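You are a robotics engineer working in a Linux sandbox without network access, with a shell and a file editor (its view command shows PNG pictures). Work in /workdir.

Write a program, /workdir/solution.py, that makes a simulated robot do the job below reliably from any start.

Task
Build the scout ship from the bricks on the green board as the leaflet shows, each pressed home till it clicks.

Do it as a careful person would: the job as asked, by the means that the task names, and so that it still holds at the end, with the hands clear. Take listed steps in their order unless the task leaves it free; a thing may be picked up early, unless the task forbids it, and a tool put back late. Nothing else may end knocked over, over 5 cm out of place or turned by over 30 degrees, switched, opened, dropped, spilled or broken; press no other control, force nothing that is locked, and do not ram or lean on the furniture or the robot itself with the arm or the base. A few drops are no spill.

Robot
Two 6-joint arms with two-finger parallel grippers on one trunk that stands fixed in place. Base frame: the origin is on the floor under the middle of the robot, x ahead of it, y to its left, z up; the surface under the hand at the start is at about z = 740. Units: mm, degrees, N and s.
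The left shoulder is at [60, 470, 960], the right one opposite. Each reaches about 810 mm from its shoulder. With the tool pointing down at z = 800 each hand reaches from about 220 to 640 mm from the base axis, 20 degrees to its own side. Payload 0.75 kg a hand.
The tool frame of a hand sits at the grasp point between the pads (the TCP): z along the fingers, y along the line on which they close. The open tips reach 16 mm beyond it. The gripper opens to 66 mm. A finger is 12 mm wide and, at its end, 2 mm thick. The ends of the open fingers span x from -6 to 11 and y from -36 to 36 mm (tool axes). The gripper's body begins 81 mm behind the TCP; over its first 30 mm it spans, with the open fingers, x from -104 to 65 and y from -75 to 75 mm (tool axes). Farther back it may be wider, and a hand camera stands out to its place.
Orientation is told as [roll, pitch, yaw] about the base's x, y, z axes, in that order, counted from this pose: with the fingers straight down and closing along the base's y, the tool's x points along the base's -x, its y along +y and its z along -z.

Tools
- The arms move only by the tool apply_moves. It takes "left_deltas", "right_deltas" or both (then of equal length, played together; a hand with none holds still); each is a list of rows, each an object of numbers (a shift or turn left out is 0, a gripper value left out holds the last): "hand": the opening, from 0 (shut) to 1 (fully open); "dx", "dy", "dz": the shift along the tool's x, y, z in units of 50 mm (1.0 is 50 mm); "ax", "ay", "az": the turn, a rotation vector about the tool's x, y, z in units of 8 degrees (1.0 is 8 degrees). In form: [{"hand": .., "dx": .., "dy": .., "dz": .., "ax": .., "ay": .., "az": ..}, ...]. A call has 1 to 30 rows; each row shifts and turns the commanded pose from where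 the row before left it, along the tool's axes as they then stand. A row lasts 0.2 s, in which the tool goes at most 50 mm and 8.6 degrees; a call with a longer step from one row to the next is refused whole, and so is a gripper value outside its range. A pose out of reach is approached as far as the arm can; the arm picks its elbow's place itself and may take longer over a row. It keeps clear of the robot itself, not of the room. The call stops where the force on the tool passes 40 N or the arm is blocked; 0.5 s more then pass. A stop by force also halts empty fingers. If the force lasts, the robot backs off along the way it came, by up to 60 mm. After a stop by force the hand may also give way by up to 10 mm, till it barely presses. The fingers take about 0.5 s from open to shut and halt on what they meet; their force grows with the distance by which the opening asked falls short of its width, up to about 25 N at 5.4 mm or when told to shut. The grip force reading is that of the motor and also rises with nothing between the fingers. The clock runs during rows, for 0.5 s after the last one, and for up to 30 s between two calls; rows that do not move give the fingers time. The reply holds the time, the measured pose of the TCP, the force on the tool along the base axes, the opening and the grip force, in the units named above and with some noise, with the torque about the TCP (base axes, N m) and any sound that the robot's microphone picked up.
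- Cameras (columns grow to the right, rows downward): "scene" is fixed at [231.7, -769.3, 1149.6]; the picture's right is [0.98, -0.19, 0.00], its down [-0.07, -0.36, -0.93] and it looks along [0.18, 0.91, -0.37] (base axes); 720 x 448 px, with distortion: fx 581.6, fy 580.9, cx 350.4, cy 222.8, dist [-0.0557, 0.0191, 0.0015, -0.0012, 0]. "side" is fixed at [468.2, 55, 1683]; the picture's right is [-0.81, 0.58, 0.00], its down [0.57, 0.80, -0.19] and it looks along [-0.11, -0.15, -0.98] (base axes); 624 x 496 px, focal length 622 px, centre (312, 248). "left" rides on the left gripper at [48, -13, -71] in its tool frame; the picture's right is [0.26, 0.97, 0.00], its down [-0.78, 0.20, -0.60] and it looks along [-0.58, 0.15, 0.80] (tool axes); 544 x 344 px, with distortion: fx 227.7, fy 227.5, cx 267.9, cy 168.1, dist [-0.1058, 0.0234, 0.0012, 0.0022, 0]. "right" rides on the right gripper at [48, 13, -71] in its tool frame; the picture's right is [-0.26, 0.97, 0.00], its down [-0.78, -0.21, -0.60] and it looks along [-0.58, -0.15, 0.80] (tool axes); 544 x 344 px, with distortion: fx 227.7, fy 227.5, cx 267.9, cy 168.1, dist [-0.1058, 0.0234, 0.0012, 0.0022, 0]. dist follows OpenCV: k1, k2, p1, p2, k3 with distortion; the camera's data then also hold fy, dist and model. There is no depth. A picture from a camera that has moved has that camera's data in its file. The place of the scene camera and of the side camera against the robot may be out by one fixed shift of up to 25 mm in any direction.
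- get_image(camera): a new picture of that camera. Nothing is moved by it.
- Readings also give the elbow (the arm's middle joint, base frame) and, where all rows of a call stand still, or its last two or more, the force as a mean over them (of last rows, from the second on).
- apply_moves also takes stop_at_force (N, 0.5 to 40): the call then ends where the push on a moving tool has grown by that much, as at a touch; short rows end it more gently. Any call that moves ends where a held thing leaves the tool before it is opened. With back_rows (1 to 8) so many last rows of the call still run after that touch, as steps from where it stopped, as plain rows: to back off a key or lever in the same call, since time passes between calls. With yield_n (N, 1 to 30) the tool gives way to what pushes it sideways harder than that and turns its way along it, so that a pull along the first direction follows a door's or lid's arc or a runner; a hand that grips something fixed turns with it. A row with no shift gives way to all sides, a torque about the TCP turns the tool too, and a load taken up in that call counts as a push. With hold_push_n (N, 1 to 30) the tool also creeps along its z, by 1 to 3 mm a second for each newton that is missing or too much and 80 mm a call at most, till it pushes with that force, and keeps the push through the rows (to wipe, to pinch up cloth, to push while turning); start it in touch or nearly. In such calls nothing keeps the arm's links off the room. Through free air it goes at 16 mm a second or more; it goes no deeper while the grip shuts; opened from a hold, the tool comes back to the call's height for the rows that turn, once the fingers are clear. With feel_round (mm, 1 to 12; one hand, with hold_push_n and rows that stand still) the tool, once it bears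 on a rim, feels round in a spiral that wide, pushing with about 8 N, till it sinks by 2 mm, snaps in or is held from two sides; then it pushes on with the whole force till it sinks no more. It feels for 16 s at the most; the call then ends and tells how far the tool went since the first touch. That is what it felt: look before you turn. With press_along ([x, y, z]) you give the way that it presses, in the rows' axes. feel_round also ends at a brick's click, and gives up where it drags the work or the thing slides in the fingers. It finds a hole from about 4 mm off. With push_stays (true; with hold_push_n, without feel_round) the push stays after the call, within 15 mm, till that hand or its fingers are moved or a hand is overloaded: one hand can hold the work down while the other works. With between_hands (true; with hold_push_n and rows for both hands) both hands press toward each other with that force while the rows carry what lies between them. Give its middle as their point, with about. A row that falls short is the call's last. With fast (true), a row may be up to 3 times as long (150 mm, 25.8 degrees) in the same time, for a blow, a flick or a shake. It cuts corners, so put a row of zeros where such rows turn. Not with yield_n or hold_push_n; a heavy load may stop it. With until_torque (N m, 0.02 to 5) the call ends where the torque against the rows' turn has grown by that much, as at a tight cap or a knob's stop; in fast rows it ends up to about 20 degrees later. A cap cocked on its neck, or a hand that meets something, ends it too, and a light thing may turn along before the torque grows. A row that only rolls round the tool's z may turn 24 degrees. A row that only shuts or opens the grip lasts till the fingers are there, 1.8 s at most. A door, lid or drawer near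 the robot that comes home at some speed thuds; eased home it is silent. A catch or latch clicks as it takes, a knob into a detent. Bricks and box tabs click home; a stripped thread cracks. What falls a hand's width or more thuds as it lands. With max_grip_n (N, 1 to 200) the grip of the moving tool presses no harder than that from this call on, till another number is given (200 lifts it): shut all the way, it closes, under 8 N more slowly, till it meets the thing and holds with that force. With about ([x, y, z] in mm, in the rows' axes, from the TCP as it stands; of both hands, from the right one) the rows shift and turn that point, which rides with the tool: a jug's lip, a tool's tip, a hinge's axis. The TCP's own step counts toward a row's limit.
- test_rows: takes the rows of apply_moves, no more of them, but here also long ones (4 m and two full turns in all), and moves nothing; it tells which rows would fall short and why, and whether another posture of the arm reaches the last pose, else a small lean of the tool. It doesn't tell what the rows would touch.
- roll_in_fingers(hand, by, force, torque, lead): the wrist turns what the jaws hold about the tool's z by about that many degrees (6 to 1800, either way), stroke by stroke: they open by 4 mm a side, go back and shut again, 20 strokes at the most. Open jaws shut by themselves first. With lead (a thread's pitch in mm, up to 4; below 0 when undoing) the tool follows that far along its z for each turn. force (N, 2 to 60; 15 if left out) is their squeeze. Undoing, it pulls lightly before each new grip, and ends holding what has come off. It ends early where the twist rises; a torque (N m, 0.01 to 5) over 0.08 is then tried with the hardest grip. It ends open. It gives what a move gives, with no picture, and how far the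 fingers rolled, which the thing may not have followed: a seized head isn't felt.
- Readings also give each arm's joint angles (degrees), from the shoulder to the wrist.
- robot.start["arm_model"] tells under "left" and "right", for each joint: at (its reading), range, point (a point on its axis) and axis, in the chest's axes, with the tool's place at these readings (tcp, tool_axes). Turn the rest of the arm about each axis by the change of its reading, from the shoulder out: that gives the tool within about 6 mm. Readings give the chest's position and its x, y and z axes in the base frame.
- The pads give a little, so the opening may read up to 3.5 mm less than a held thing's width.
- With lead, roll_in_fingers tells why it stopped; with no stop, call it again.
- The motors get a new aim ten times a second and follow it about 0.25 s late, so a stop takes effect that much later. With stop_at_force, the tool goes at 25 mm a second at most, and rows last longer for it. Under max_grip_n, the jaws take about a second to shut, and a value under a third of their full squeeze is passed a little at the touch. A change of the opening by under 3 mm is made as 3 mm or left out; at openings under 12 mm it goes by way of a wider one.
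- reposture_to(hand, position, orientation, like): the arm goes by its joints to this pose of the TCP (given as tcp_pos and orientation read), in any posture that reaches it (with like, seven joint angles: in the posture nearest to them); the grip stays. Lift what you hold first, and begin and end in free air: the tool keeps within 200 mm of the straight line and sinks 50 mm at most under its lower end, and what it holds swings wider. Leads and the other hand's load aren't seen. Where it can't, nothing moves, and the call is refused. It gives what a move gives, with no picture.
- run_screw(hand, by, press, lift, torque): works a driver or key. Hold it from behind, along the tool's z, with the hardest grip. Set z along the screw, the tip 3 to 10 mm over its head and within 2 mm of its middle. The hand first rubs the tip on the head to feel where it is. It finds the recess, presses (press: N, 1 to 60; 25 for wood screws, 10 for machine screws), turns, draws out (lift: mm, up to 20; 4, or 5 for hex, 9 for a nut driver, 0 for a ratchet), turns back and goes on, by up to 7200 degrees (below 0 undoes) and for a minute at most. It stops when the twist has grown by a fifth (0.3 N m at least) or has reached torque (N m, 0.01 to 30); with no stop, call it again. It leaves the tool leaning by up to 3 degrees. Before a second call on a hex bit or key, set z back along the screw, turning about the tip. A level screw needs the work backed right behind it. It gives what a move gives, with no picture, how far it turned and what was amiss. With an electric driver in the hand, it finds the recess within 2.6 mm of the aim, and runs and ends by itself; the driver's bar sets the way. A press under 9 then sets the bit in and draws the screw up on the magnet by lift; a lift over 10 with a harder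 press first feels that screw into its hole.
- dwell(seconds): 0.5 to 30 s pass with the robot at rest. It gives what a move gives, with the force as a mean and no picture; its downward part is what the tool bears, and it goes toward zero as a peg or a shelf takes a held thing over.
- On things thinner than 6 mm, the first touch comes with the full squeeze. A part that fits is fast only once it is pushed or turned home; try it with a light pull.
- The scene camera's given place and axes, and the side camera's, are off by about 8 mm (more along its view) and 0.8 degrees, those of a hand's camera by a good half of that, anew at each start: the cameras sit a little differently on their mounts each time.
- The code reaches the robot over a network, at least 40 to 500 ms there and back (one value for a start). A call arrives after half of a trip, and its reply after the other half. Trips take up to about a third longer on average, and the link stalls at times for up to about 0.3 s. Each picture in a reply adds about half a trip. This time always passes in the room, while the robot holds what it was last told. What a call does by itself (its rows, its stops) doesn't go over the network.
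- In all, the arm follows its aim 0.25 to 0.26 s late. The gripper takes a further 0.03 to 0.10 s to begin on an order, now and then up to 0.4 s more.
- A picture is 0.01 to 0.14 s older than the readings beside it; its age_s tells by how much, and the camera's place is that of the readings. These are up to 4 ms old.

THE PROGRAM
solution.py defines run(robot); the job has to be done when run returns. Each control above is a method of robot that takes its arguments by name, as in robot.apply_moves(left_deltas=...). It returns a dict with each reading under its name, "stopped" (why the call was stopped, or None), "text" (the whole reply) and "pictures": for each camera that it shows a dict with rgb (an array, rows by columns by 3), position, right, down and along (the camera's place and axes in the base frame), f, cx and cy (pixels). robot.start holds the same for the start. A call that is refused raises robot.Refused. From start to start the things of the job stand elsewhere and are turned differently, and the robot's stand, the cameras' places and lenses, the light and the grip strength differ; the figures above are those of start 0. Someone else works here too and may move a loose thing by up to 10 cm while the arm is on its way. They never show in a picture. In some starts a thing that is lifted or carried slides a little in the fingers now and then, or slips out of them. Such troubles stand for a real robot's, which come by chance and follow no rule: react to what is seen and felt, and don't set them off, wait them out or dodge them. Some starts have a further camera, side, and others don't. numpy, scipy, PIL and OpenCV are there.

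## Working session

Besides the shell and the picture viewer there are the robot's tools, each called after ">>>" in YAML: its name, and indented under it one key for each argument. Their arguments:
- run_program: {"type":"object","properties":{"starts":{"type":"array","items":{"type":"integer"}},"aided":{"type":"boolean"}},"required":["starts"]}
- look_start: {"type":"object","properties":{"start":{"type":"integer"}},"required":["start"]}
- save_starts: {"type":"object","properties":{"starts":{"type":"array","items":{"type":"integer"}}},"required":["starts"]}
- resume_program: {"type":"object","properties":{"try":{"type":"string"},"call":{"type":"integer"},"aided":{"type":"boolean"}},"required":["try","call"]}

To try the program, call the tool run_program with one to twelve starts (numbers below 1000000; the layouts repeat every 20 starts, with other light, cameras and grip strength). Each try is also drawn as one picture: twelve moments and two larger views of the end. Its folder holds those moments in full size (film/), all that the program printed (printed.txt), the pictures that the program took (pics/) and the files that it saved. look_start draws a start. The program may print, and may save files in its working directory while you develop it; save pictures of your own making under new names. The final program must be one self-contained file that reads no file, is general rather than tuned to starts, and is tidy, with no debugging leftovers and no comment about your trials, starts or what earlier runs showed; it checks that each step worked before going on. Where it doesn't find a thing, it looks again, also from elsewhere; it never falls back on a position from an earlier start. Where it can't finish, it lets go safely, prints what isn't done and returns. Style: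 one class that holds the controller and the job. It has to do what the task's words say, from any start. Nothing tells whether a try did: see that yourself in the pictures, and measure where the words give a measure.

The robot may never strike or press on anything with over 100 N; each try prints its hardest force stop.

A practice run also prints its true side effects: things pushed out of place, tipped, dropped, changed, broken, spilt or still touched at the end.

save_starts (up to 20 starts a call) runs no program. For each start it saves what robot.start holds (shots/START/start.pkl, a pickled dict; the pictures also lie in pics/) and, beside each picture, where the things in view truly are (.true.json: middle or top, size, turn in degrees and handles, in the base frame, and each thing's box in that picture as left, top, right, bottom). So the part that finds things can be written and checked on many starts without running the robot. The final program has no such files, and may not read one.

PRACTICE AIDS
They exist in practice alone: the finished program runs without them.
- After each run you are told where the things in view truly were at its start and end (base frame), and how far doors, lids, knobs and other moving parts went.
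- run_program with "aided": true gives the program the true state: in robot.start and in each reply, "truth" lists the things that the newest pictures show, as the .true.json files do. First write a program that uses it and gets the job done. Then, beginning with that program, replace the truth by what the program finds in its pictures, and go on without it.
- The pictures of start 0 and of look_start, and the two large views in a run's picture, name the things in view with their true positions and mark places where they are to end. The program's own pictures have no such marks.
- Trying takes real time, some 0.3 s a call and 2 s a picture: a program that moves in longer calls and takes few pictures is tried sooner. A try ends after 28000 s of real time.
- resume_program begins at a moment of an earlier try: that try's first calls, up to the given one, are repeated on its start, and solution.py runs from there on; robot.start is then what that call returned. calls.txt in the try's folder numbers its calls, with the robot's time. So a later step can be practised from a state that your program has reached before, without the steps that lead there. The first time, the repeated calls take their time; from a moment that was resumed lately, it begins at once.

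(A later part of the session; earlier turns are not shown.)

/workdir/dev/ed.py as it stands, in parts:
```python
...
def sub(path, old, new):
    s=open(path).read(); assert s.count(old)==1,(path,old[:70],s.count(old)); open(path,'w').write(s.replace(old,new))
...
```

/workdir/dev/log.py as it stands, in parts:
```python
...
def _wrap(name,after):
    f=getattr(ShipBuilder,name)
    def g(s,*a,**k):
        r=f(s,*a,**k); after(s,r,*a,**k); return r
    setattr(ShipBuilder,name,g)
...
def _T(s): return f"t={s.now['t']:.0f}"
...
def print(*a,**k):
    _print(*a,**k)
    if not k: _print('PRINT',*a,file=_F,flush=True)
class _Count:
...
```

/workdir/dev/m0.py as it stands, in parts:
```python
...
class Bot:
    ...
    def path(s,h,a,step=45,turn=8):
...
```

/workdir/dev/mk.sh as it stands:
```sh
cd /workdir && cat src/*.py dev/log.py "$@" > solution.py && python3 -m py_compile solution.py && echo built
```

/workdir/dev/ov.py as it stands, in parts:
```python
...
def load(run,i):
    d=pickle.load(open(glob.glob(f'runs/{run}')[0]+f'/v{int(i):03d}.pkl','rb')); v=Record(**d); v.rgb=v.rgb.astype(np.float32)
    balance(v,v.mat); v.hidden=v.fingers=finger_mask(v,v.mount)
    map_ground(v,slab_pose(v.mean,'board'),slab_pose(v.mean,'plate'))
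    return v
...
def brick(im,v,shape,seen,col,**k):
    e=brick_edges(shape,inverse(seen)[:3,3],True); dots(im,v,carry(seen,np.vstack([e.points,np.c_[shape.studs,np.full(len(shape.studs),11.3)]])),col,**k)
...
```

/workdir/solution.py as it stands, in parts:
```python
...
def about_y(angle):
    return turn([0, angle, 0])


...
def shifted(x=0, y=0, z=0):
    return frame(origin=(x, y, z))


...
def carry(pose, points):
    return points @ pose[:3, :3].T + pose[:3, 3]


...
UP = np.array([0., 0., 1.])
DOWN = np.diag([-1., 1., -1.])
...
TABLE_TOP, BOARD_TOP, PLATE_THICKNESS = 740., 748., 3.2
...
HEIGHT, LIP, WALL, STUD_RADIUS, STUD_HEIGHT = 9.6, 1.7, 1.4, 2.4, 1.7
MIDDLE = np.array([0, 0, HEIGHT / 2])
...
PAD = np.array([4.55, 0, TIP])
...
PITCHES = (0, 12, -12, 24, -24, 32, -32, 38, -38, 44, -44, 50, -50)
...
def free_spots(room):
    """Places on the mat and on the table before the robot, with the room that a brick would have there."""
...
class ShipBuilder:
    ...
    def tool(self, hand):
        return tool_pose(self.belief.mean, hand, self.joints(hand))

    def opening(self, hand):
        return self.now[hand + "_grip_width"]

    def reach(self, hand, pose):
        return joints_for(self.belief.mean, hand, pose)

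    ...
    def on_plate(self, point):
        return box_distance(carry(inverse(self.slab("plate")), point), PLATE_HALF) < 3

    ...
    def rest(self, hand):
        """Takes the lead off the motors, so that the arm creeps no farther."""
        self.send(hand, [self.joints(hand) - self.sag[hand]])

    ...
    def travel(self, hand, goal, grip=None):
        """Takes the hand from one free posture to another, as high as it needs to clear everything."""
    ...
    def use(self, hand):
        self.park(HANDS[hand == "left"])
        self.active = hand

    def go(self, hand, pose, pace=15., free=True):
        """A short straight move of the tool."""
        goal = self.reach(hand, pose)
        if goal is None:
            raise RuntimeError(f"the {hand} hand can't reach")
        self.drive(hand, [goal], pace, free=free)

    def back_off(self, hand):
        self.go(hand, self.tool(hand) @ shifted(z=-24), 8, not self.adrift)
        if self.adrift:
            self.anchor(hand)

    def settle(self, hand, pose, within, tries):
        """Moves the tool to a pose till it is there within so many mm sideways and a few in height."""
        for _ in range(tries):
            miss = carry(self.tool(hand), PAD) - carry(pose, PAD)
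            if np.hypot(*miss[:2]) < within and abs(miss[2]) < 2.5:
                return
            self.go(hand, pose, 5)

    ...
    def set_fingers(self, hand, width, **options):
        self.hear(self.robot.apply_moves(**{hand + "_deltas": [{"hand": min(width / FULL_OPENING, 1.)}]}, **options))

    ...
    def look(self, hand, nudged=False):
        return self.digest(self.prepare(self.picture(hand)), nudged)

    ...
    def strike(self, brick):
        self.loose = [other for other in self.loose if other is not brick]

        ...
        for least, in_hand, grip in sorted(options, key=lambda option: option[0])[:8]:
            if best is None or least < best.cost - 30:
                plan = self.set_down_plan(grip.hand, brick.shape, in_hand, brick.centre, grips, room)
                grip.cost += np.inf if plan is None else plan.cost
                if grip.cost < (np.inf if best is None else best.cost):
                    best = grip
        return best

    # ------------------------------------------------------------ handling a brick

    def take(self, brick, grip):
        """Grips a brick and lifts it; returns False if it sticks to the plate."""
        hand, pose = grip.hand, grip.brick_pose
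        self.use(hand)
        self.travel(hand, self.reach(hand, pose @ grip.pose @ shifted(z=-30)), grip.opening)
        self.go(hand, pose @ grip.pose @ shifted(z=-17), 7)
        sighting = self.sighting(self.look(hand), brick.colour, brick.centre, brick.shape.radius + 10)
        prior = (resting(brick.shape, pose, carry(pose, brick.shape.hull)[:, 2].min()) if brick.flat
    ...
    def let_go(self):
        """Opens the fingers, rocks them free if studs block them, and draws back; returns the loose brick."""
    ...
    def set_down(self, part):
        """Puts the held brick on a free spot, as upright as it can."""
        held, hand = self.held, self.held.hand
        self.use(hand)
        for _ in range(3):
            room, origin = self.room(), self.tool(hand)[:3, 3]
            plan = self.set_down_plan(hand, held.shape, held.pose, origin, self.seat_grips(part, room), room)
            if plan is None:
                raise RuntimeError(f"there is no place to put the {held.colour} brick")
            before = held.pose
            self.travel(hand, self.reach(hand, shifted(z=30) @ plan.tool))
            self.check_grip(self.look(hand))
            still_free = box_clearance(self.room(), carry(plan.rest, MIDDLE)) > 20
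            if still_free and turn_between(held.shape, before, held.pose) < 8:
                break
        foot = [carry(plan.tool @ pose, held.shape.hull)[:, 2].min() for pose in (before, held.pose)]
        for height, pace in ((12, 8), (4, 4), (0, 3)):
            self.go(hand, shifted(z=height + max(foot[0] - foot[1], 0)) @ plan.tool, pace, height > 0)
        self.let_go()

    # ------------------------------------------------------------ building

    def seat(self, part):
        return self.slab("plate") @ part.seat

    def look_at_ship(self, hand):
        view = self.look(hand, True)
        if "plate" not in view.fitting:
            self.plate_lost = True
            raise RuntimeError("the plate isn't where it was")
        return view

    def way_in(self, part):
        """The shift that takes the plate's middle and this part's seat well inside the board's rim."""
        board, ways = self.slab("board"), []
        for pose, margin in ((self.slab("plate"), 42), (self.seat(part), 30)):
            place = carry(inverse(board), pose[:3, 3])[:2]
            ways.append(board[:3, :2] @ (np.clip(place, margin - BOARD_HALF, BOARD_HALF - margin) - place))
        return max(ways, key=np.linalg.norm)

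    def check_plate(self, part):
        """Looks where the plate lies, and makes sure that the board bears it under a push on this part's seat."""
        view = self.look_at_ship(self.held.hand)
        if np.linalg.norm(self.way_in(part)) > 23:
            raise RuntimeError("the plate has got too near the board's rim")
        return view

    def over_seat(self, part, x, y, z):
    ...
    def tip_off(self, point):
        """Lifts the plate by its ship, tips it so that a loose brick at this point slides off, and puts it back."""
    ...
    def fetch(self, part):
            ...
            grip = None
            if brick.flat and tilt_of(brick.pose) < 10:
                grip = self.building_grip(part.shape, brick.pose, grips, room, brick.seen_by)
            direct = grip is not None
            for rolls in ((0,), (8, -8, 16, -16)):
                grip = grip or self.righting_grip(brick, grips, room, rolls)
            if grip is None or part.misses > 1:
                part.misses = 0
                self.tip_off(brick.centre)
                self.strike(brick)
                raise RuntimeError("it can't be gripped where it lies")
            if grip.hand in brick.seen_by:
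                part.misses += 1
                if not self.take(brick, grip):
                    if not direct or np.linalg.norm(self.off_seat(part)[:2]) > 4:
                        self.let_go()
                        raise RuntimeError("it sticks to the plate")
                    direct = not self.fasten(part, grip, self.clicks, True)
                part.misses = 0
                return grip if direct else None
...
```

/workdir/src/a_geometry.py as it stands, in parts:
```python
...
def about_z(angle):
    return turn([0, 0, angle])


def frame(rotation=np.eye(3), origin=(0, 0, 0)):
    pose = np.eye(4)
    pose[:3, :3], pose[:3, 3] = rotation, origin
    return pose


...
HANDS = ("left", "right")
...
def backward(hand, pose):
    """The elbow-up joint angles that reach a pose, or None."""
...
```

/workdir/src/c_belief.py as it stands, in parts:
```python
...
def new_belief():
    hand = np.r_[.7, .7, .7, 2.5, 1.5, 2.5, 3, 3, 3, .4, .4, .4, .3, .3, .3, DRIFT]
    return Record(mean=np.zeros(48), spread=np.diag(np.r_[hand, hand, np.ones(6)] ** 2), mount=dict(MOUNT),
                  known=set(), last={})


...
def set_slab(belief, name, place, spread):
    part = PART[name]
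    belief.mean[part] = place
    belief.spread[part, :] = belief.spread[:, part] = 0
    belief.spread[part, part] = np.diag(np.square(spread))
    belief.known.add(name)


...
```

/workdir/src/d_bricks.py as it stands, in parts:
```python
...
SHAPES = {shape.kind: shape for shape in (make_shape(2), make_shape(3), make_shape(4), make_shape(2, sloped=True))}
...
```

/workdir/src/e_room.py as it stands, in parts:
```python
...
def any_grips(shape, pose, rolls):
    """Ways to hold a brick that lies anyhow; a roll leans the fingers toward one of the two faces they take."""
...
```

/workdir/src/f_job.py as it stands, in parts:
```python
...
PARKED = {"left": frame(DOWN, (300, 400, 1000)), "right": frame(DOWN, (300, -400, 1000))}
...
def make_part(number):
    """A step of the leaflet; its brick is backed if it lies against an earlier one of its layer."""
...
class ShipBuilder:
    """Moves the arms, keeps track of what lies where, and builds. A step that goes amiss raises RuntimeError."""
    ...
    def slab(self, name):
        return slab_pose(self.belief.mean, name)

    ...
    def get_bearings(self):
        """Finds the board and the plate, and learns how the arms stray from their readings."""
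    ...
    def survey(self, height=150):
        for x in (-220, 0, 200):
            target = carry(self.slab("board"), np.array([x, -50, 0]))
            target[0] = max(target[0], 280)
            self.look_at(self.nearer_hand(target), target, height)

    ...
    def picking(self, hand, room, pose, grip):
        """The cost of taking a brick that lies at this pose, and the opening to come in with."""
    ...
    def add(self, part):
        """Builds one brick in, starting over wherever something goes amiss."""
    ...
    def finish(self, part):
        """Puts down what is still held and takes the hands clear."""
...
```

View /workdir/view/m207.png

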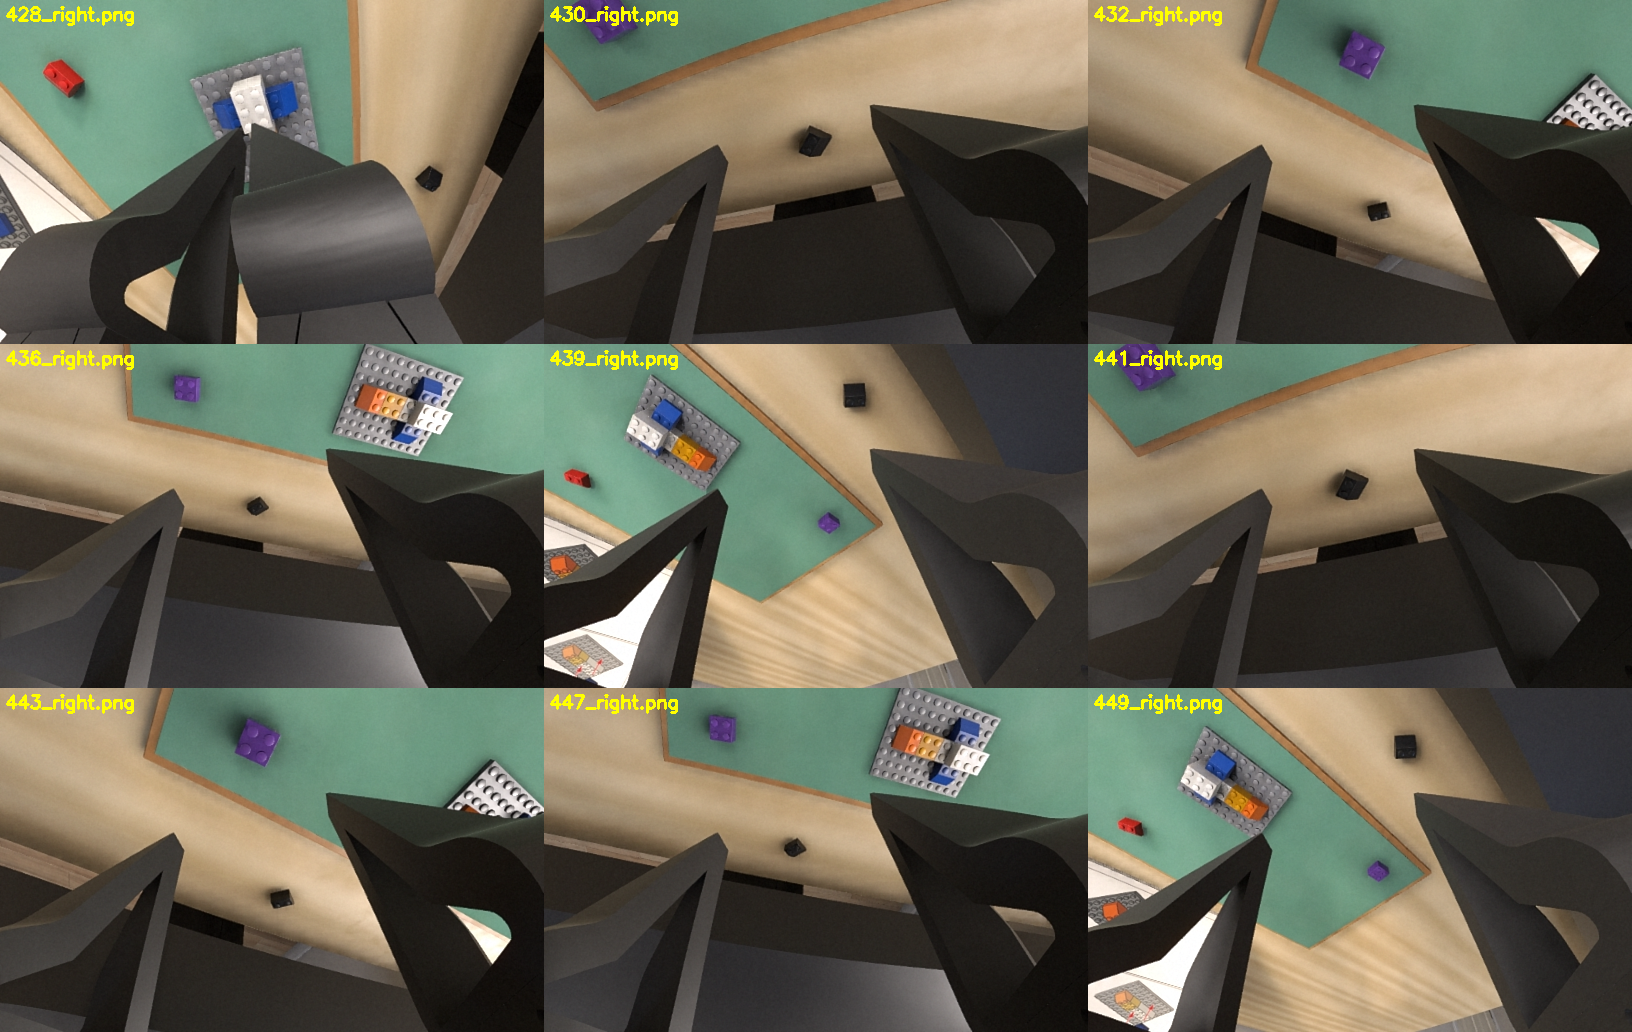

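```bash
cd /workdir; cat src/d_bricks.py | sed -n 1,110p; cat src/c_belief.py | sed -n 1,75p
```

```text
# ---------------------------------------------------------------- bricks

HEIGHT, LIP, WALL, STUD_RADIUS, STUD_HEIGHT = 9.6, 1.7, 1.4, 2.4, 1.7
MIDDLE = np.array([0, 0, HEIGHT / 2])
HOLLOW, STUD_TOP, STUD_SIDE = 8, 9, 10
KINDS = {"white": ("2x3", "2x4"), "yellow": ("2x2",), "purple": ("2x2",), "orange": ("slope",), "blue": ("slope",),
         "black": ("slope",), "red": ("slope",)}
COLOURLESS = ("white", "black")
IN_GLARE = {"red": "reddish", "orange": "reddish", "yellow": "yellowish", "blue": "bluish", "black": "sheen"}


def make_shape(length, sloped=False):
    """A brick two studs wide: its faces, samples on its edges, its studs and the turns that leave it alike."""
    half = np.array([4 * length - .1, 7.9])
    front = [(half[0], LIP), (0, HEIGHT)] if sloped else [(half[0], HEIGHT)]
    profile = np.array([(-half[0], 0), (half[0], 0), *front, (-half[0], HEIGHT)])
    count = len(profile)
    rings = [np.insert(profile, 1, side * half[1], axis=1) for side in (-1, 1)]
    sides = np.roll(rings[0], -1, 0) - rings[0]
    normals = np.vstack([unit(np.cross([0, 1, 0], sides)), [[0, -1, 0], [0, 1, 0]]])
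    lines = [(rings[0][i], rings[1][i], (i - 1) % count, i) for i in range(count)]
    lines += [(rings[k][i], rings[k][(i + 1) % count], i, count + k) for k in (0, 1) for i in range(count)]
    samples = []
    for first, last, *faces in lines:
        pieces = int(np.ceil(np.linalg.norm(last - first) / 2))
        samples += [(first + (last - first) * (i + .5) / pieces, (last - first) / pieces, faces) for i in range(pieces)]
    points, spans, faces = map(np.array, zip(*samples))
    studs = np.array([(x, y) for x in np.arange(4 - 4 * length, 0 if sloped else 4 * length, 8.) for y in (-4, 4)])
    spokes = np.array([about_z(angle)[:, 0] for angle in range(0, 360, 45)] * len(studs))
    rims = np.repeat(np.c_[studs, np.full(len(studs), HEIGHT + STUD_HEIGHT)], 8, 0) + STUD_RADIUS * spokes
    corners = np.vstack(rings)
    skin = np.array([(x, y, np.interp(x, *profile[:1:-1].T)) for x in np.arange(2 - 4 * length, 4 * length, 2)
                     for y in range(-6, 7, 2)])
    rests = [UP, np.array([0., 1., 0.]), np.array([1., 0., 0.])]
    rests += [np.array([0., -1., 0.]), about_y(-140)[:, 2], -UP] if sloped else [-UP]
    return Record(kind="slope" if sloped else f"2x{length}", half=half, sloped=sloped, normals=normals,
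                  offsets=(corners @ normals.T).max(0), corners=corners, points=points, spans=spans, faces=faces,
                  studs=studs, rims=rims, spokes=spokes, hull=np.vstack([corners, rims]), skin=skin, rests=rests,
                  radius=np.hypot(*half), tubes=np.array([(x, 0) for x in np.arange(8 - 4 * length, 4 * length, 8.)]),
                  alike=[0] if sloped else [0, 90, 180, 270] if length == 2 else [0, 180])


SHAPES = {shape.kind: shape for shape in (make_shape(2), make_shape(3), make_shape(4), make_shape(2, sloped=True))}


def colour_score(view, colour):
    """Above 0 where a pixel has this colour; it is sure from 1 on."""
    red, blue, bright = view.red, view.blue, view.bright
    margins = {
        "red": lambda: [(red - .45) / .1, (.25 - blue) / .1, (blue + .1 + .22 * red) / .07],
        "orange": lambda: [(red - .32 + .12 * blue) / .05, (-blue - .1 - .25 * red) / .07],
        "yellow": lambda: [(-blue - .6) / .1, (.32 - .12 * blue - red) / .05],
        "blue": lambda: [(blue - .15) / .1, (blue - red - .4) / .1, (-.03 - red) / .1],
        "purple": lambda: [(blue - .2) / .1, (red + .01) / .07],
        "white": lambda: [(view.table_warmth - .12 + .1 * view.on_mat - red + blue) / .06, (.15 - blue) / .05,
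                          (.14 - view.green) / .05, (.2 - red) / .05, np.where(view.glaring, (blue + .1) / .05, 1),
                          (bright - np.where(view.on_plate, view.plate_bright, -.7)) / .15, 1 - 2 * view.washed],
        "black": lambda: [(-.7 - bright) / .25, (.35 - np.abs(blue)) / .1, (.35 - red) / .1,
                          np.maximum((.2 - view.green) / .07, (-.95 - bright) / .2)],
        "reddish": lambda: [np.where((view.on_mat + view.on_plate > 0) & (bright > -.15), red - .1 + .15 * blue,
                                     np.maximum(red - .36, red + blue - .06)) / .06, (red - .12) / .05,
                            (.2 - blue) / .1],
        "yellowish": lambda: [(-blue - np.where(view.on_mat, .3, .53)) / .07, (.6 - red) / .1],
        "bluish": lambda: [(blue - .08 - .12 * view.on_plate) / .07, (.1 - red) / .1],
        "sheen": lambda: [view.on_mat * 2 - 1, (.13 - view.green) / .05, (.35 - np.abs(blue)) / .1, (.4 - red) / .1,
                          (.15 - bright) / .1],
        "ground": lambda: [np.maximum(np.minimum((view.green - .17) / .05, (.02 - blue) / .07),
                                      np.min([(-blue - .14) / .05, (blue + .62) / .1, (.44 - red) / .07], 0))],
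    }
    return np.clip(np.min(margins[colour](), 0), -1, 1)


def evidence(view, colour, hidden):
    """+1 where the picture shows this colour, -1 where it shows the ground, 0 where it can't tell."""
    own = np.maximum(colour_score(view, colour), colour_score(view, IN_GLARE.get(colour, colour)))
    against = np.maximum(colour_score(view, "ground") * (.45 + .55 * view.on_mat if colour == "white" else 1), .15)
    return (np.where(own > -1, np.maximum(own, 0) + np.minimum(own, 0) * against, -against)
            * (1 - hidden)).astype(np.float32)


def cast(shape, eye, lines):
    """For sight lines from `eye` (brick frame): the face that each meets (-1: none) and where."""
    closing = lines @ shape.normals.T
    closing[np.abs(closing) < 1e-9] = 1e-9
    reach = (shape.offsets - shape.normals @ eye) / closing
    entering = np.where(closing < 0, reach, -np.inf)
    hit = entering.max(1) < np.where(closing > 0, reach, np.inf).min(1)
    return np.where(hit, entering.argmax(1), -1), eye + lines * np.maximum(entering.max(1), 0)[:, None]


def through_studs(shape, eye, lines, radius=STUD_RADIUS):
    """For sight lines: whether each passes through a stud, and whether it enters by the stud's top."""
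    rise = np.where(np.abs(lines[:, 2:]) < 1e-6, 1e-6, lines[:, 2:])
    top, foot = ((eye + lines * (level - eye[2]) / rise)[:, None, :2] - shape.studs
                 for level in (HEIGHT + STUD_HEIGHT, HEIGHT))
    span = foot - top
    share = np.clip(-(top * span).sum(-1) / np.maximum((span * span).sum(-1), 1e-9), 0, 1)
    return ((np.linalg.norm(top + share[..., None] * span, axis=-1) < radius).any(1),
            (np.linalg.norm(top, axis=-1) < radius).any(1) & (eye[2] > HEIGHT))


def brick_edges(shape, eye, creases):
    """Samples on a brick's outline as seen from `eye`, with or without the creases inside it."""
    facing = (shape.normals @ eye > shape.offsets)[shape.faces]
    outline = facing[:, 0] != facing[:, 1]
    keep = (facing.any(1) if creases else outline) & ~through_studs(shape, eye, unit(shape.points - eye))[0]
    lines = unit(shape.rims - eye)
    proud = (cast(shape, eye, lines)[0] < 0) & ~through_studs(shape, eye, lines, STUD_RADIUS - .1)[0] | \
        (cast(shape, eye, lines)[0] < 0) & (shape.spokes @ (MIDDLE - eye) * (eye[2] - HEIGHT) > 0)
    return Record(points=np.vstack([shape.points[keep], shape.rims[proud]]),
# ---------------------------------------------------------------- where the hands, the board and the plate are

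TABLE_TOP, BOARD_TOP, PLATE_THICKNESS = 740., 748., 3.2
BOARD_HALF, MAT_HALF, PLATE_HALF = np.array([200., 110.]), np.array([194., 103.9]), np.array([40., 32.])
# One Kalman filter holds, for each hand, its joint offsets, a fixed shift, the error of its camera
# mount and a drift that is forgotten as the arm moves; and x, y and heading of the board and the plate.
PART = {"left": slice(0, 21), "right": slice(21, 42), "board": slice(42, 45), "plate": slice(45, 48)}
DRIFT = np.repeat([.7, .3], 3)
LEVEL = {"board": BOARD_TOP, "plate": BOARD_TOP + PLATE_THICKNESS}


def new_belief():
    hand = np.r_[.7, .7, .7, 2.5, 1.5, 2.5, 3, 3, 3, .4, .4, .4, .3, .3, .3, DRIFT]
    return Record(mean=np.zeros(48), spread=np.diag(np.r_[hand, hand, np.ones(6)] ** 2), mount=dict(MOUNT),
                  known=set(), last={})


def tool_pose(mean, hand, joints):
    """Where the tool truly is when the motors read these angles."""
    errors = mean[PART[hand]]
    pose = forward(hand, joints + errors[:6])
    return frame(turn(errors[18:]) @ pose[:3, :3], pose[:3, 3] + errors[6:9] + errors[15:18])


def joints_for(mean, hand, pose):
    """The motor angles that truly bring the tool to a pose, or None."""
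    errors = mean[PART[hand]]
    joints = backward(hand, frame(turn(-errors[18:]) @ pose[:3, :3], pose[:3, 3] - errors[6:9] - errors[15:18]))
    return None if joints is None else joints - errors[:6]


def camera_pose(belief, view, mean=None):
    mean = belief.mean if mean is None else mean
    return tool_pose(mean, view.hand, view.joints) @ belief.mount[view.hand] @ moved(mean[PART[view.hand]][9:15])


def slab_pose(mean, name):
    x, y, heading = mean[PART[name]]
    return frame(about_z(heading), (x, y, LEVEL[name]))


def set_slab(belief, name, place, spread):
    part = PART[name]
    belief.mean[part] = place
    belief.spread[part, :] = belief.spread[:, part] = 0
    belief.spread[part, part] = np.diag(np.square(spread))
    belief.known.add(name)


def age(belief, view):
    """Lets the belief loosen by how far the hand has gone since its last picture."""
    now = forward(view.hand, view.joints)
    step = step_between(belief.last.get(view.hand, now), now)
    belief.last[view.hand] = now
    keep = np.exp(-(np.linalg.norm(step[:3]) + np.linalg.norm(step[3:]) + 2) / 250)
    drift = np.arange(48)[PART[view.hand]][15:]
    belief.mean[drift] *= keep
    belief.spread[drift, :] *= keep
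    belief.spread[:, drift] *= keep
    belief.spread[drift, drift] += (1 - keep ** 2) * DRIFT ** 2
    for name, creep in (("board", [.1, .1, .02]), ("plate", [.2, .2, .2])):
        belief.spread[PART[name], PART[name]] += np.diag(np.square(creep))


def plate_edges(eye):
    return slab_edges(PLATE_HALF, (.4, -1.2), eye, 2, 1.)


def plate_shift(belief, view, ship):
    """The small shift and turn by which a picture shows the plate to have been nudged."""
    to_camera, plate = inverse(camera_pose(belief, view)), slab_pose(belief.mean, "plate")
    eye = inverse(to_camera @ plate)[:3, 3]
    marks = [(plate_edges(eye), view.hidden)] + ([(ship_edges(ship, eye), view.handful)] if ship else [])
    shifts = np.vstack([ground_grid((0, 0), (half, half), cell, 0.).reshape(-1, 3)
                        for half, cell in ((4, .5), (15, 1))])
```

```bash
cd /workdir; cat dev/ed.py; cat dev/lg.sh; sed -n 60,120p dev/log.py; cat runs/060_start207/pics/430_right.json | head -c 700; sed -n 415,440p runs/060_start207/calls.txt
```

```text
import re
A,B,C,D,E_,F=['/workdir/src/'+n for n in('a_geometry.py','b_vision.py','c_belief.py','d_bricks.py','e_room.py','f_job.py')]
L='/workdir/dev/log.py'
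def sub(path, old, new):
    s=open(path).read(); assert s.count(old)==1,(path,old[:70],s.count(old)); open(path,'w').write(s.replace(old,new))
def method(name, new, path=F):
    """replace a whole method / function"""
    s=open(path).read()
    m=re.search(r'^( *)def '+name+r'\(',s,re.M); assert m,name
    ind=m[1]; n=re.search(r'\n\n(?:\n(?=\S)|(?= {0,%d}\S))'%len(ind),s[m.start():])
    end=m.start()+n.start()+1 if n else len(s)
    open(path,'w').write(s[:m.start()]+new.lstrip('\n')+s[end:])
grep -v "^  view\|^      t=\|^      seen\|SNAP\|^  held" /workdir/runs/$1/o.txt | cut -c1-${2:-130}
_wrap('send',_sent)
def _seen(s,r,h,n=False):
    if n: P('      seen',_where(s,h))
_wrap('look',_seen)
_wrap('check_grip',lambda s,r,v:P('  grip',v.n,0,np.r_[(carry(s.held.pose,MIDDLE)-carry(s.held.expected,MIDDLE))[::2],step_between(s.held.expected,s.held.pose)[4]],s.opening(s.held.hand)))
_wrap('land',lambda s,r,p:P('  landed',s.off_seat(p),'inhand',(carry(s.held.pose,MIDDLE)-carry(s.held.expected,MIDDLE))[::2],s.now[s.held.hand+'_contact_force']))
_wrap('slide',lambda s,r,p,pl,l:P('  slid',_T(s),pl,s.off_seat(p),s.now[s.held.hand+'_contact_force']))
_wrap('push',lambda s,r,h,a,m,o:P('  pushed',_T(s),round(r,2),_where(s,h),'clicks',s.clicks))
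_print=print
def print(*a,**k):
    _print(*a,**k)
    if not k: _print('PRINT',*a,file=_F,flush=True)
class _Count:
    def __init__(s,r): s._r=r; s.n=0; s.start=r.start; s.Refused=r.Refused
    def __getattr__(s,k):
        f=getattr(s._r,k)
        def g(**a): s.n+=1; return f(**a)
        return g
class _Pk(pickle.Pickler):
    def persistent_id(s,o): return 'cycle' if isinstance(o,cycle) else next((k for k in SHAPES if SHAPES[k] is o),None)
class _Un(pickle.Unpickler):
    def persistent_load(s,k): return cycle(SEEKING) if k=='cycle' else SHAPES[k]
def _snap(s,name,*a):
    d={k:v for k,v in vars(s).items() if k not in('robot','now','troubles')}
    with open(f's{s.robot.n:04d}.pkl','wb') as f: _Pk(f).dump((d,a))
    P('  SNAP',name,s.robot.n)
for _n in('add','build_in','set_down'): _pre(_n,lambda s,*a,_n=_n:_snap(s,_n,*a))
def restore(robot,run,n):
    s=ShipBuilder(_Count(robot)); d,a=_Un(open(f'/workdir/runs/{run}/s{n:04d}.pkl','rb')).load(); vars(s).update(d); s.robot.n=n
    for k in('attempts','misses'): vars(a[0]).setdefault(k,0)
    return s,a
def _guard(name):
    f=getattr(ShipBuilder,name)
    def g(s,*a):
        try: return f(s,*a)
        except Exception: P(traceback.format_exc()); raise
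    setattr(ShipBuilder,name,g)
for _n in('add','get_bearings','survey'): _guard(_n)
def run(robot):
    try: ShipBuilder(_Count(robot)).build()
    except Exception: P(traceback.format_exc()); print('EXC')
_M=open('m.txt','w')
def _m(s,tag,h,goal=None,extra=''):
    print_=_print; print_(tag,h[0],s.now['t'],*np.round(np.r_[s.aim[h],s.joints(h),np.zeros(6) if goal is None else goal,s.now[h+'_contact_force']],3),extra,file=_M,flush=True)
_wrap('send',lambda s,r,h,a,*x,**k:_m(s,'S',h,a[0],len(a)))
_wrap('drive',lambda s,r,h,g,pace=40.,grip=None,free=True:_m(s,'D' if free else 'C',h,g[-1],pace))
_wrap('set_fingers',lambda s,r,h,w,**k:_m(s,'F',h,None,w))
_wrap('picture',lambda s,r,h:_m(s,'V',h,None,0))
_wrap('anchor',lambda s,r,h:_m(s,'A',h,None,0))
def resume(robot,CASES,upto=8):
    t=robot.start['t']; run_,n=CASES[min(CASES,key=lambda k:abs(k-t))]
    s,a=restore(robot,run_,n); _PICS.extend([0]*300); s.part=a[0]
    try:
        if len(a)>1:
            try: any(s.build_in(*a) for _ in range(3))
            except s.troubles as e: print(e); s.recover()
        s.add(a[0])
        for k in range(len(s.built),upto): s.add(make_part(k))
        print('done',len(s.built))
    except Exception: P(traceback.format_exc()); print('EXC')
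_pre('drag_plate',lambda s,w:P('DRAG',_T(s),w))
{"position": [288.4, -48.1, 870.6], "right": [-0.2971, -0.9545, 0.0275], "down": [-0.7485, 0.2507, 0.6139], "along": [-0.5929, 0.1618, -0.7889], "f": 227.7, "cx": 267.9, "cy": 168.1, "fy": 227.5, "dist": [-0.1058, 0.0234, 0.0012, 0.0022, 0], "model": "radial", "age_s": 0.031}415 546.2 s get_image
416 551.0 s apply_moves
417 551.0 s get_image
418 555.4 s apply_moves
419 555.5 s get_image
420 557.7 s apply_moves
421 557.8 s get_image
422 561.7 s apply_moves
423 562.5 s reposture_to
424 563.6 s apply_moves
425 563.7 s get_image
426 568.5 s apply_moves
427 568.6 s get_image
428 572.8 s apply_moves
429 572.9 s get_image
430 575.0 s apply_moves
431 575.2 s get_image
432 579.5 s apply_moves
433 580.3 s reposture_to
434 581.4 s apply_moves
435 581.5 s get_image
436 586.3 s apply_moves
437 586.5 s get_image
438 590.6 s apply_moves
439 590.8 s get_image
440 593.0 s apply_moves
```

```bash
cd /workdir; cat > dev/y1.py <<'E'
import sys,importlib.util,numpy as np,time
src=''.join(open('/workdir/src/'+n).read() for n in('a_geometry.py','b_vision.py','c_belief.py','d_bricks.py','e_room.py','f_job.py'))
exec(src)
def mk(board=(380,-110,-90),plate=(333,-112,-88),built=6):
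    s=ShipBuilder.__new__(ShipBuilder); s.belief=new_belief(); set_slab(s.belief,'board',board,(1,1,1)); set_slab(s.belief,'plate',plate,(1,1,1))
    s.loose=[]; s.built=[make_part(k) for k in range(built)]; s.held=None
    s.joints=lambda h: backward(h,PARKED[h])
    return s
def can(s,shape,pose,rollsets=((0,),(8,-8,16,-16))):
    room=s.room(); best=np.inf
    for rolls in rollsets:
        for g in any_grips(shape,pose,rolls):
            for h in HANDS:
                c,o=s.picking(h,room,pose,g)
                if c<np.inf: return True
    return False
if __name__=='__main__':
    s=mk(); print(s.slab('board'))
    from multiprocessing import Pool
    def f(a):
        x,y=a
        return ''.join('#' if can(s,SHAPES['slope'],frame(about_z(h),(x,y,740))) else '.' for h in (0,20,45,70,90))
    ys=(-250,-120,-33,0,120,250); xs=(190,200,210,220,230,240,250)
    with Pool(8) as p: r=p.map(f,[(x,y) for x in xs for y in ys])
    for i,x in enumerate(xs): print(x,r[i*len(ys):(i+1)*len(ys)])
E
nproc; time python3 dev/y1.py
python3 - <<'E'
import cv2,json,numpy as np
ims=[]
for n in (428,430,432,436,439,441):
    d=json.load(open(f'/workdir/runs/060_start207/pics/{n}_right.json')); im=cv2.imread(f'/workdir/runs/060_start207/pics/{n}_right.png')
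    R=np.array([d['right'],d['down'],d['along']]); 
    for (x,z),c in (((185,838),(0,0,255)),((185,740),(0,255,0)),((270,748),(255,0,0)),((160,838),(255,0,255))):
        P=np.c_[np.full(120,x),np.linspace(-400,300,120),np.full(120,z)]-d['position']; P=P@R.T; P=P[(P[:,2]>20)&(np.hypot(P[:,0],P[:,1])<1.6*P[:,2])]
        if len(P):
            uv=cv2.projectPoints(P,np.zeros(3),np.zeros(3),np.array([[d['f'],0,d['cx']],[0,d['fy'],d['cy']],[0,0,1]]),np.array(d['dist']))[0][:,0]
            for u in uv: cv2.circle(im,tuple(int(v) for v in u),1,c,-1)
    ims.append(im)
cv2.imwrite('/workdir/view/m207b.png',np.vstack([np.hstack(ims[:3]),np.hstack(ims[3:])]))
E
```

```text
2
[[ 6.123234e-17  1.000000e+00  0.000000e+00  3.800000e+02]
 [-1.000000e+00  6.123234e-17  0.000000e+00 -1.100000e+02]
 [ 0.000000e+00  0.000000e+00  1.000000e+00  7.480000e+02]
 [ 0.000000e+00  0.000000e+00  0.000000e+00  1.000000e+00]]
190 ['#...#', '#...#', '#...#', '#...#', '#...#', '#...#']
200 ['##..#', '##..#', '##..#', '##..#', '##..#', '##.##']
210 ['##.##', '##.##', '##.##', '##.##', '##.##', '##.##']
220 ['#####', '####.', '#####', '#####', '#####', '#####']
230 ['#####', '####.', '###.#', '#####', '#####', '#####']
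240 ['#####', '#####', '#####', '#####', '#####', '#####']
250 ['#####', '#####', '#####', '#####', '#####', '#####']
real	0m38.177s
user	1m13.794s
sys	0m0.153s
```

View /workdir/view/m207b.png

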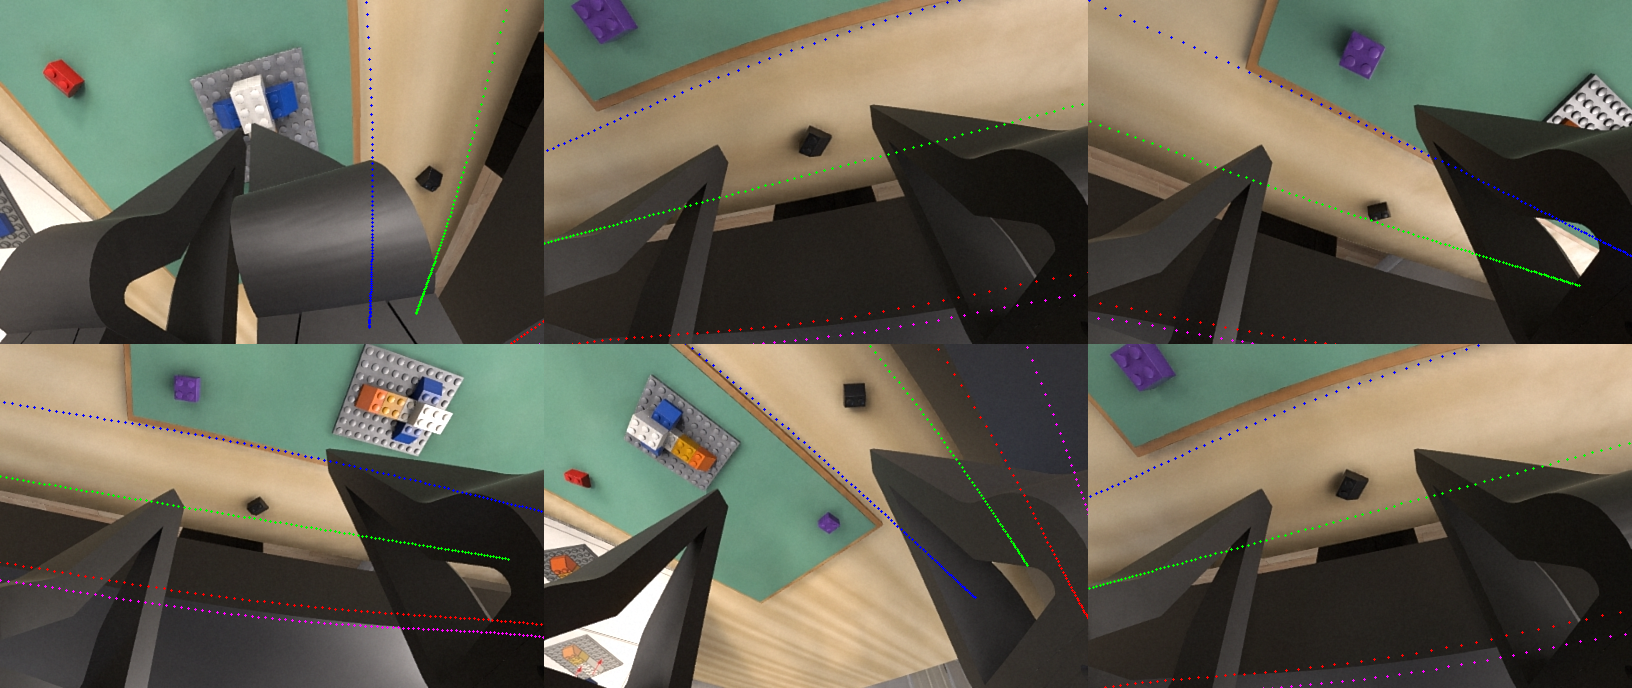

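```bash
cd /workdir; cp -r src bak/src_060; cp solution.py bak/solution_060.py; python3 - <<'E'
import sys; sys.path.insert(0,'dev')
from ed import *
sub(F,'''    # ------------------------------------------------------------ handling a brick
''','''    def shifting_plan(self, brick):
        """How to take a brick anyhow, by its corners if need be, and bring it to a roomier spot, or None."""
        room, corners, options = self.room(brick), carry(brick.pose, brick.shape.corners) - brick.centre, []
        for hand, heading, pitch in product(HANDS, range(0, 360, 15), PITCHES):
            axes = about_z(heading) @ about_y(pitch) @ DOWN
            grip = Record(hand=hand, pose=frame(axes, -axes @ PAD), width=2 * np.abs(corners @ axes[:, 1]).max())
            cost, grip.opening = self.picking(hand, room, shifted(*brick.centre), grip)
            if cost < np.inf:
                options.append((cost + .2 * abs(pitch) + 3 * grip.width + 10 * (hand not in brick.seen_by), grip))
        spots, gaps = free_spots(room)
        spots[:, 2] -= corners[:, 2].min()
        ways = np.linalg.norm(spots - brick.centre, axis=1)
        spots = spots[np.argsort(np.abs(ways - 60) + 6 * np.maximum(42 - gaps, 0) + 80 * (spots[:, 2] < BOARD_TOP))]
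        for (_, grip), spot in product(sorted(options, key=lambda option: option[0])[:8], spots[:40]):
            if self.picking(grip.hand, room, shifted(*spot), grip)[0] < np.inf:
                return Record(**vars(grip), spot=spot)
        return None

    # ------------------------------------------------------------ handling a brick
''')
sub(F,'''        self.let_go()

    # ------------------------------------------------------------ building
''','''        self.let_go()

    def shift_aside(self, brick):
        """Takes a hemmed-in brick lightly and puts it where there is room for a square grip."""
        plan = None if self.on_plate(brick.centre) else self.shifting_plan(brick)
        if plan is None:
            return
        hand, start, goal = plan.hand, shifted(*brick.centre) @ plan.pose, shifted(*plan.spot) @ plan.pose
        self.use(hand)
        self.travel(hand, self.reach(hand, start @ shifted(z=-30)), plan.opening)
        self.look(hand)
        self.settle(hand, start @ shifted(z=-12), 1.2, 3)
        self.settle(hand, start @ shifted(z=-1.3), 2, 2)
        self.rest(hand)
        self.set_fingers(hand, 0, max_grip_n=6)
        self.strike(brick)
        try:
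            if self.opening(hand) > HEIGHT / 2:
                self.go(hand, shifted(z=25) @ start, 8)
                self.travel(hand, self.reach(hand, shifted(z=25) @ goal))
                for height, pace in ((12, 8), (4, 4), (0, 3)):
                    self.go(hand, shifted(z=height) @ goal, pace, height > 0)
        finally:
            self.last_seen = carry(self.tool(hand), PAD) * [1, 1, 0] + BOARD_TOP * UP
            self.set_fingers(hand, plan.opening, max_grip_n=200)
        self.back_off(hand)

    # ------------------------------------------------------------ building
''')
sub(F,'''                self.tip_off(brick.centre)
                self.strike(brick)
''','''                self.tip_off(brick.centre)
                self.shift_aside(brick)
                self.strike(brick)
''')
E
cat > dev/y2.py <<'E'
exec(open('/workdir/dev/y1.py').read().split("if __name__")[0])
s=mk()
for x,y,h,k in((211,-33,-131,'slope'),(195,-33,45,'slope'),(200,100,45,'2x4'),(200,-200,40,'2x3'),(230,-33,70,'slope'),(255,-33,45,'2x2'),(480,-100,45,'slope')):
    pose=frame(about_z(h),(x,y,740 if x<270 else 748))
    b=Record(shape=SHAPES[k],pose=pose,centre=carry(pose,MIDDLE),seen_by={'right'},colour='black'); s.loose=[b]
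    t=time.time(); p=s.shifting_plan(b)
    print(x,y,h,k,round(time.time()-t,1),p and (p.hand,round(p.width,1),round(p.opening),p.pose[:3,1].round(2),p.pose[:3,2].round(2),p.spot.round(),s.reach(p.hand,shifted(*b.centre)@p.pose).round()))
E
python3 dev/y2.py; cat runs/060_start207/calls.txt | sed -n 385,416p | tr '\n' ';'
```

```text
211 -33 -131 slope 1.0 ('right', np.float64(21.1), 35, array([0.26, 0.97, 0.  ]), array([-0.39,  0.11, -0.91]), array([306., -24., 753.]), array([60., 44., 87., 27., 59., 59.]))
195 -33 45 slope 1.0 ('right', np.float64(22.3), 36, array([0., 1., 0.]), array([-0.41,  0.  , -0.91]), array([306., -24., 753.]), array([63., 46., 82., 23., 65., 50.]))
200 100 45 2x4 1.0 ('left', np.float64(29.6), 44, array([-0.26,  0.97,  0.  ]), array([-0.51, -0.14, -0.85]), array([306.,  48., 753.]), array([-53.,  39., 102., -35.,  58., -44.]))
200 -200 40 2x3 0.6 ('right', np.float64(27.4), 41, array([0., 1., 0.]), array([-0.41,  0.  , -0.91]), array([ 306., -204.,  753.]), array([ 49.,  29., 119.,  23.,  51.,  31.]))
230 -33 70 slope 1.0 ('right', np.float64(17.1), 31, array([0.26, 0.97, 0.  ]), array([-0.39,  0.11, -0.91]), array([306., -24., 753.]), array([58., 45., 84., 26., 61., 58.]))
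255 -33 45 2x2 1.0 ('right', np.float64(22.3), 36, array([0., 1., 0.]), array([ 0.,  0., -1.]), array([306.,   0., 753.]), array([65., 42., 86.,  0., 52., 65.]))
480 -100 45 slope 0.5 ('right', np.float64(15.8), 30, array([-0.71, -0.71,  0.  ]), array([ 0.,  0., -1.]), array([414., -96., 753.]), array([ 42.,  56.,  56.,   0.,  68., -93.]))
385 497.0 s apply_moves;386 498.4 s apply_moves;387 498.5 s get_image;388 502.4 s apply_moves;389 502.5 s get_image;390 504.6 s apply_moves;391 504.7 s get_image;392 508.7 s apply_moves;393 509.6 s reposture_to;394 510.6 s apply_moves;395 510.8 s get_image;396 515.5 s apply_moves;397 515.7 s get_image;398 519.8 s apply_moves;399 519.9 s get_image;400 522.5 s apply_moves;401 522.6 s get_image;402 526.5 s apply_moves;403 527.4 s reposture_to;404 528.4 s apply_moves;405 528.5 s get_image;406 533.3 s apply_moves;407 533.4 s get_image;408 537.6 s apply_moves;409 537.7 s get_image;410 539.9 s apply_moves;411 540.0 s get_image;412 544.2 s apply_moves;413 545.0 s reposture_to;414 546.1 s apply_moves;415 546.2 s get_image;416 551.0 s apply_moves;
```

```bash
cd /workdir; cat > dev/y3.py <<'E'
_wrap('shifting_plan',lambda s,r,b:P('SHIFT',_T(s),b.centre,r and (r.hand,round(r.width,1),round(r.opening),r.pose[:3,1],r.pose[:3,2],r.spot)))
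def run(robot):
    s=ShipBuilder(_Count(robot)); s.built=[make_part(k) for k in range(6)]
    try:
        s.get_bearings(); s.survey()
        for k in (6,7): s.add(make_part(k))
        s.finish(make_part(7)); print('done',len(s.built))
    except Exception: P(traceback.format_exc()); print('EXC')
E
sh dev/mk.sh dev/y3.py
```

```text
built
```

>>> resume_program:
  try: "060_start207"
  call: 393

```text
start 207: the program ran to its end; ended at 726 s after 147 calls; force stops 0; side effects: none; picture: runs/061_start207/film.png
truly, at the start (base frame, mm): grey base plate middle [331.0, -110.0, 750.0], turned -89.0 degrees; white two-by-four brick middle [384.0, -221.0, 754.0], turned 171.0 degrees; yellow two-by-two brick middle [366.0, 133.0, 746.0], turned 92.0 degrees; orange two-by-two sloped brick middle [397.0, -123.0, 754.0], turned -13.0 degrees; blue two-by-two sloped brick middle [428.0, 165.0, 746.0], turned -166.0 degrees; blue two-by-two sloped brick middle [372.0, -38.0, 754.0], turned -158.0 degrees; white two-by-three brick middle [269.0, -3.0, 752.0], turned 66.0 degrees; black two-by-two sloped brick middle [267.0, -65.0, 751.0], turned -127.0 degrees; red two-by-two sloped brick middle [440.0, -173.0, 754.0], turned 22.0 degrees; building board middle [380.0, -110.0, 744.0], turned -90.0 degrees; scout ship leaflet middle [636.0, -217.0, 873.0], turned -82.0 degrees; purple two-by-two brick middle [306.0, 41.0, 754.0], turned -86.0 degrees
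truly, at the end (base frame, mm): grey base plate middle [329.0, -112.0, 750.0], turned -88.0 degrees; white two-by-four brick middle [330.0, -128.0, 757.0], turned -88.0 degrees; yellow two-by-two brick middle [329.0, -104.0, 757.0], turned -177.0 degrees; orange two-by-two sloped brick middle [328.0, -88.0, 757.0], turned 92.0 degrees; blue two-by-two sloped brick middle [345.0, -127.0, 757.0], turned 2.0 degrees; blue two-by-two sloped brick middle [314.0, -128.0, 757.0], turned -178.0 degrees; white two-by-three brick middle [330.0, -132.0, 766.0], turned -88.0 degrees; black two-by-two sloped brick middle [329.0, -112.0, 766.0], turned 92.0 degrees; red two-by-two sloped brick middle [330.0, -136.0, 776.0], turned 92.0 degrees; building board middle [380.0, -110.0, 744.0], turned -90.0 degrees; scout ship leaflet middle [636.0, -217.0, 873.0], turned -82.0 degrees; purple two-by-two brick middle [306.0, 40.0, 754.0], turned -86.0 degrees
black brick: it can't be gripped where it lies
done 8
```

```bash
cd /workdir; sh dev/lg.sh 061_start207 | sed -n 1,45p; ls runs/061_start207/pics | grep png | tr '\n' ' '
```

```text
    t=520 ['taken']
    t=525 ['taken']
LOCATE_PLATE t=525
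  showing 4 0.0
  showing 5 0.97
===== black [0.  0.  9.6] t=580
  fit black [214.73 -34.17 744.95] (69, True, 0, -132, 'slope', 999)
SHIFT t=588 [214.73 -34.17 744.95] ('right', np.float64(21.3), 35, array([0.26, 0.97, 0.  ]), array([-0.39,  0.11, -0.91]), array(
    fingers 0 15.4 z 744.86
    fingers 35 35.6 z 751.25
PRINT black brick: it can't be gripped where it lies
RECOVER t=616
  fit black [308.42 -25.04 752.93] (137, True, 0, -105, 'slope', 999)
TAKE t=629 black right cost 1 open 30 tooltilt 0 q [ 61.  46.  75.   1.  60. -12.] want [ -3.75   0.   -20.6    0.     0.   180.  
    close goal z 752.67
    fingers 0 15.4 z 753.68
    fingers 0 14.7 z 753.78
  grip 23 0 [-0.3   0.31 -0.16] 14.7
  lifted True
HOVER t=644
  grip 24 0 [-0.19 -0.14 -0.3 ] 14.7
  grip 25 0 [-0.09 -0.07 -0.31] 14.7
LAND t=653
  landed [3.19 0.12 1.7 ] inhand [ 0.17 -0.61] [-0.4, -1.3, 9.6]
  slid t=667 [-0.6  0. ] [2.17 2.93 1.31] [-2.4, 0.0, 1.0]
  slid t=670 [-0.6  0. ] [-0.2  -0.01  1.48] [0.9, 1.1, 6.5]
  pushed t=679 3.63 [-2.12  0.98 -2.4  -0.1   0.12 -0.04] clicks 0
LET_GO t=679
    fingers 25 24.6 z 763.38
PRESS t=681
  showing 27 0.8
  spot [0.4 0. ] 0
    fingers 6 5.5 z 789.38
    t=687 ['heard: click']
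  pushed t=688 0.28 [-2.06 -0.11 -0.09] clicks 1
  showing 28 0.88
===== red [-24.    0.   19.2] t=690
  fit red [ 444.52 -174.19  752.97] (106, True, 0, 22, 'slope', 999)
TAKE t=695 red right cost 0 open 30 tooltilt 0 q [37. 42. 83.  1. 56. 17.] want [ -5.35   0.   -20.6    0.     0.     0.  ]
    close goal z 752.77
    fingers 0 15.4 z 753.84
    fingers 0 14.7 z 754.24
  grip 32 0 [0.16 0.02 0.41] 14.7
  lifted True
HOVER t=707
441_left.png 444_right.png 446_right.png 448_right.png 450_right.png 452_right.png 454_right.png 456_right.png 460_right.png 463_left.png 465_left.png 467_left.png 469_left.png 473_right.png 475_right.png 477_right.png 479_right.png 482_right.png 499_right.png 501_right.png 503_right.png 505_right.png 508_right.png 517_right.png 519_right.png 521_right.png 539_right.png 553_right.png 560_right.png 562_right.png 564_right.png 567_right.png 575_right.png 577_right.png 580_right.png 588_right.png 
```

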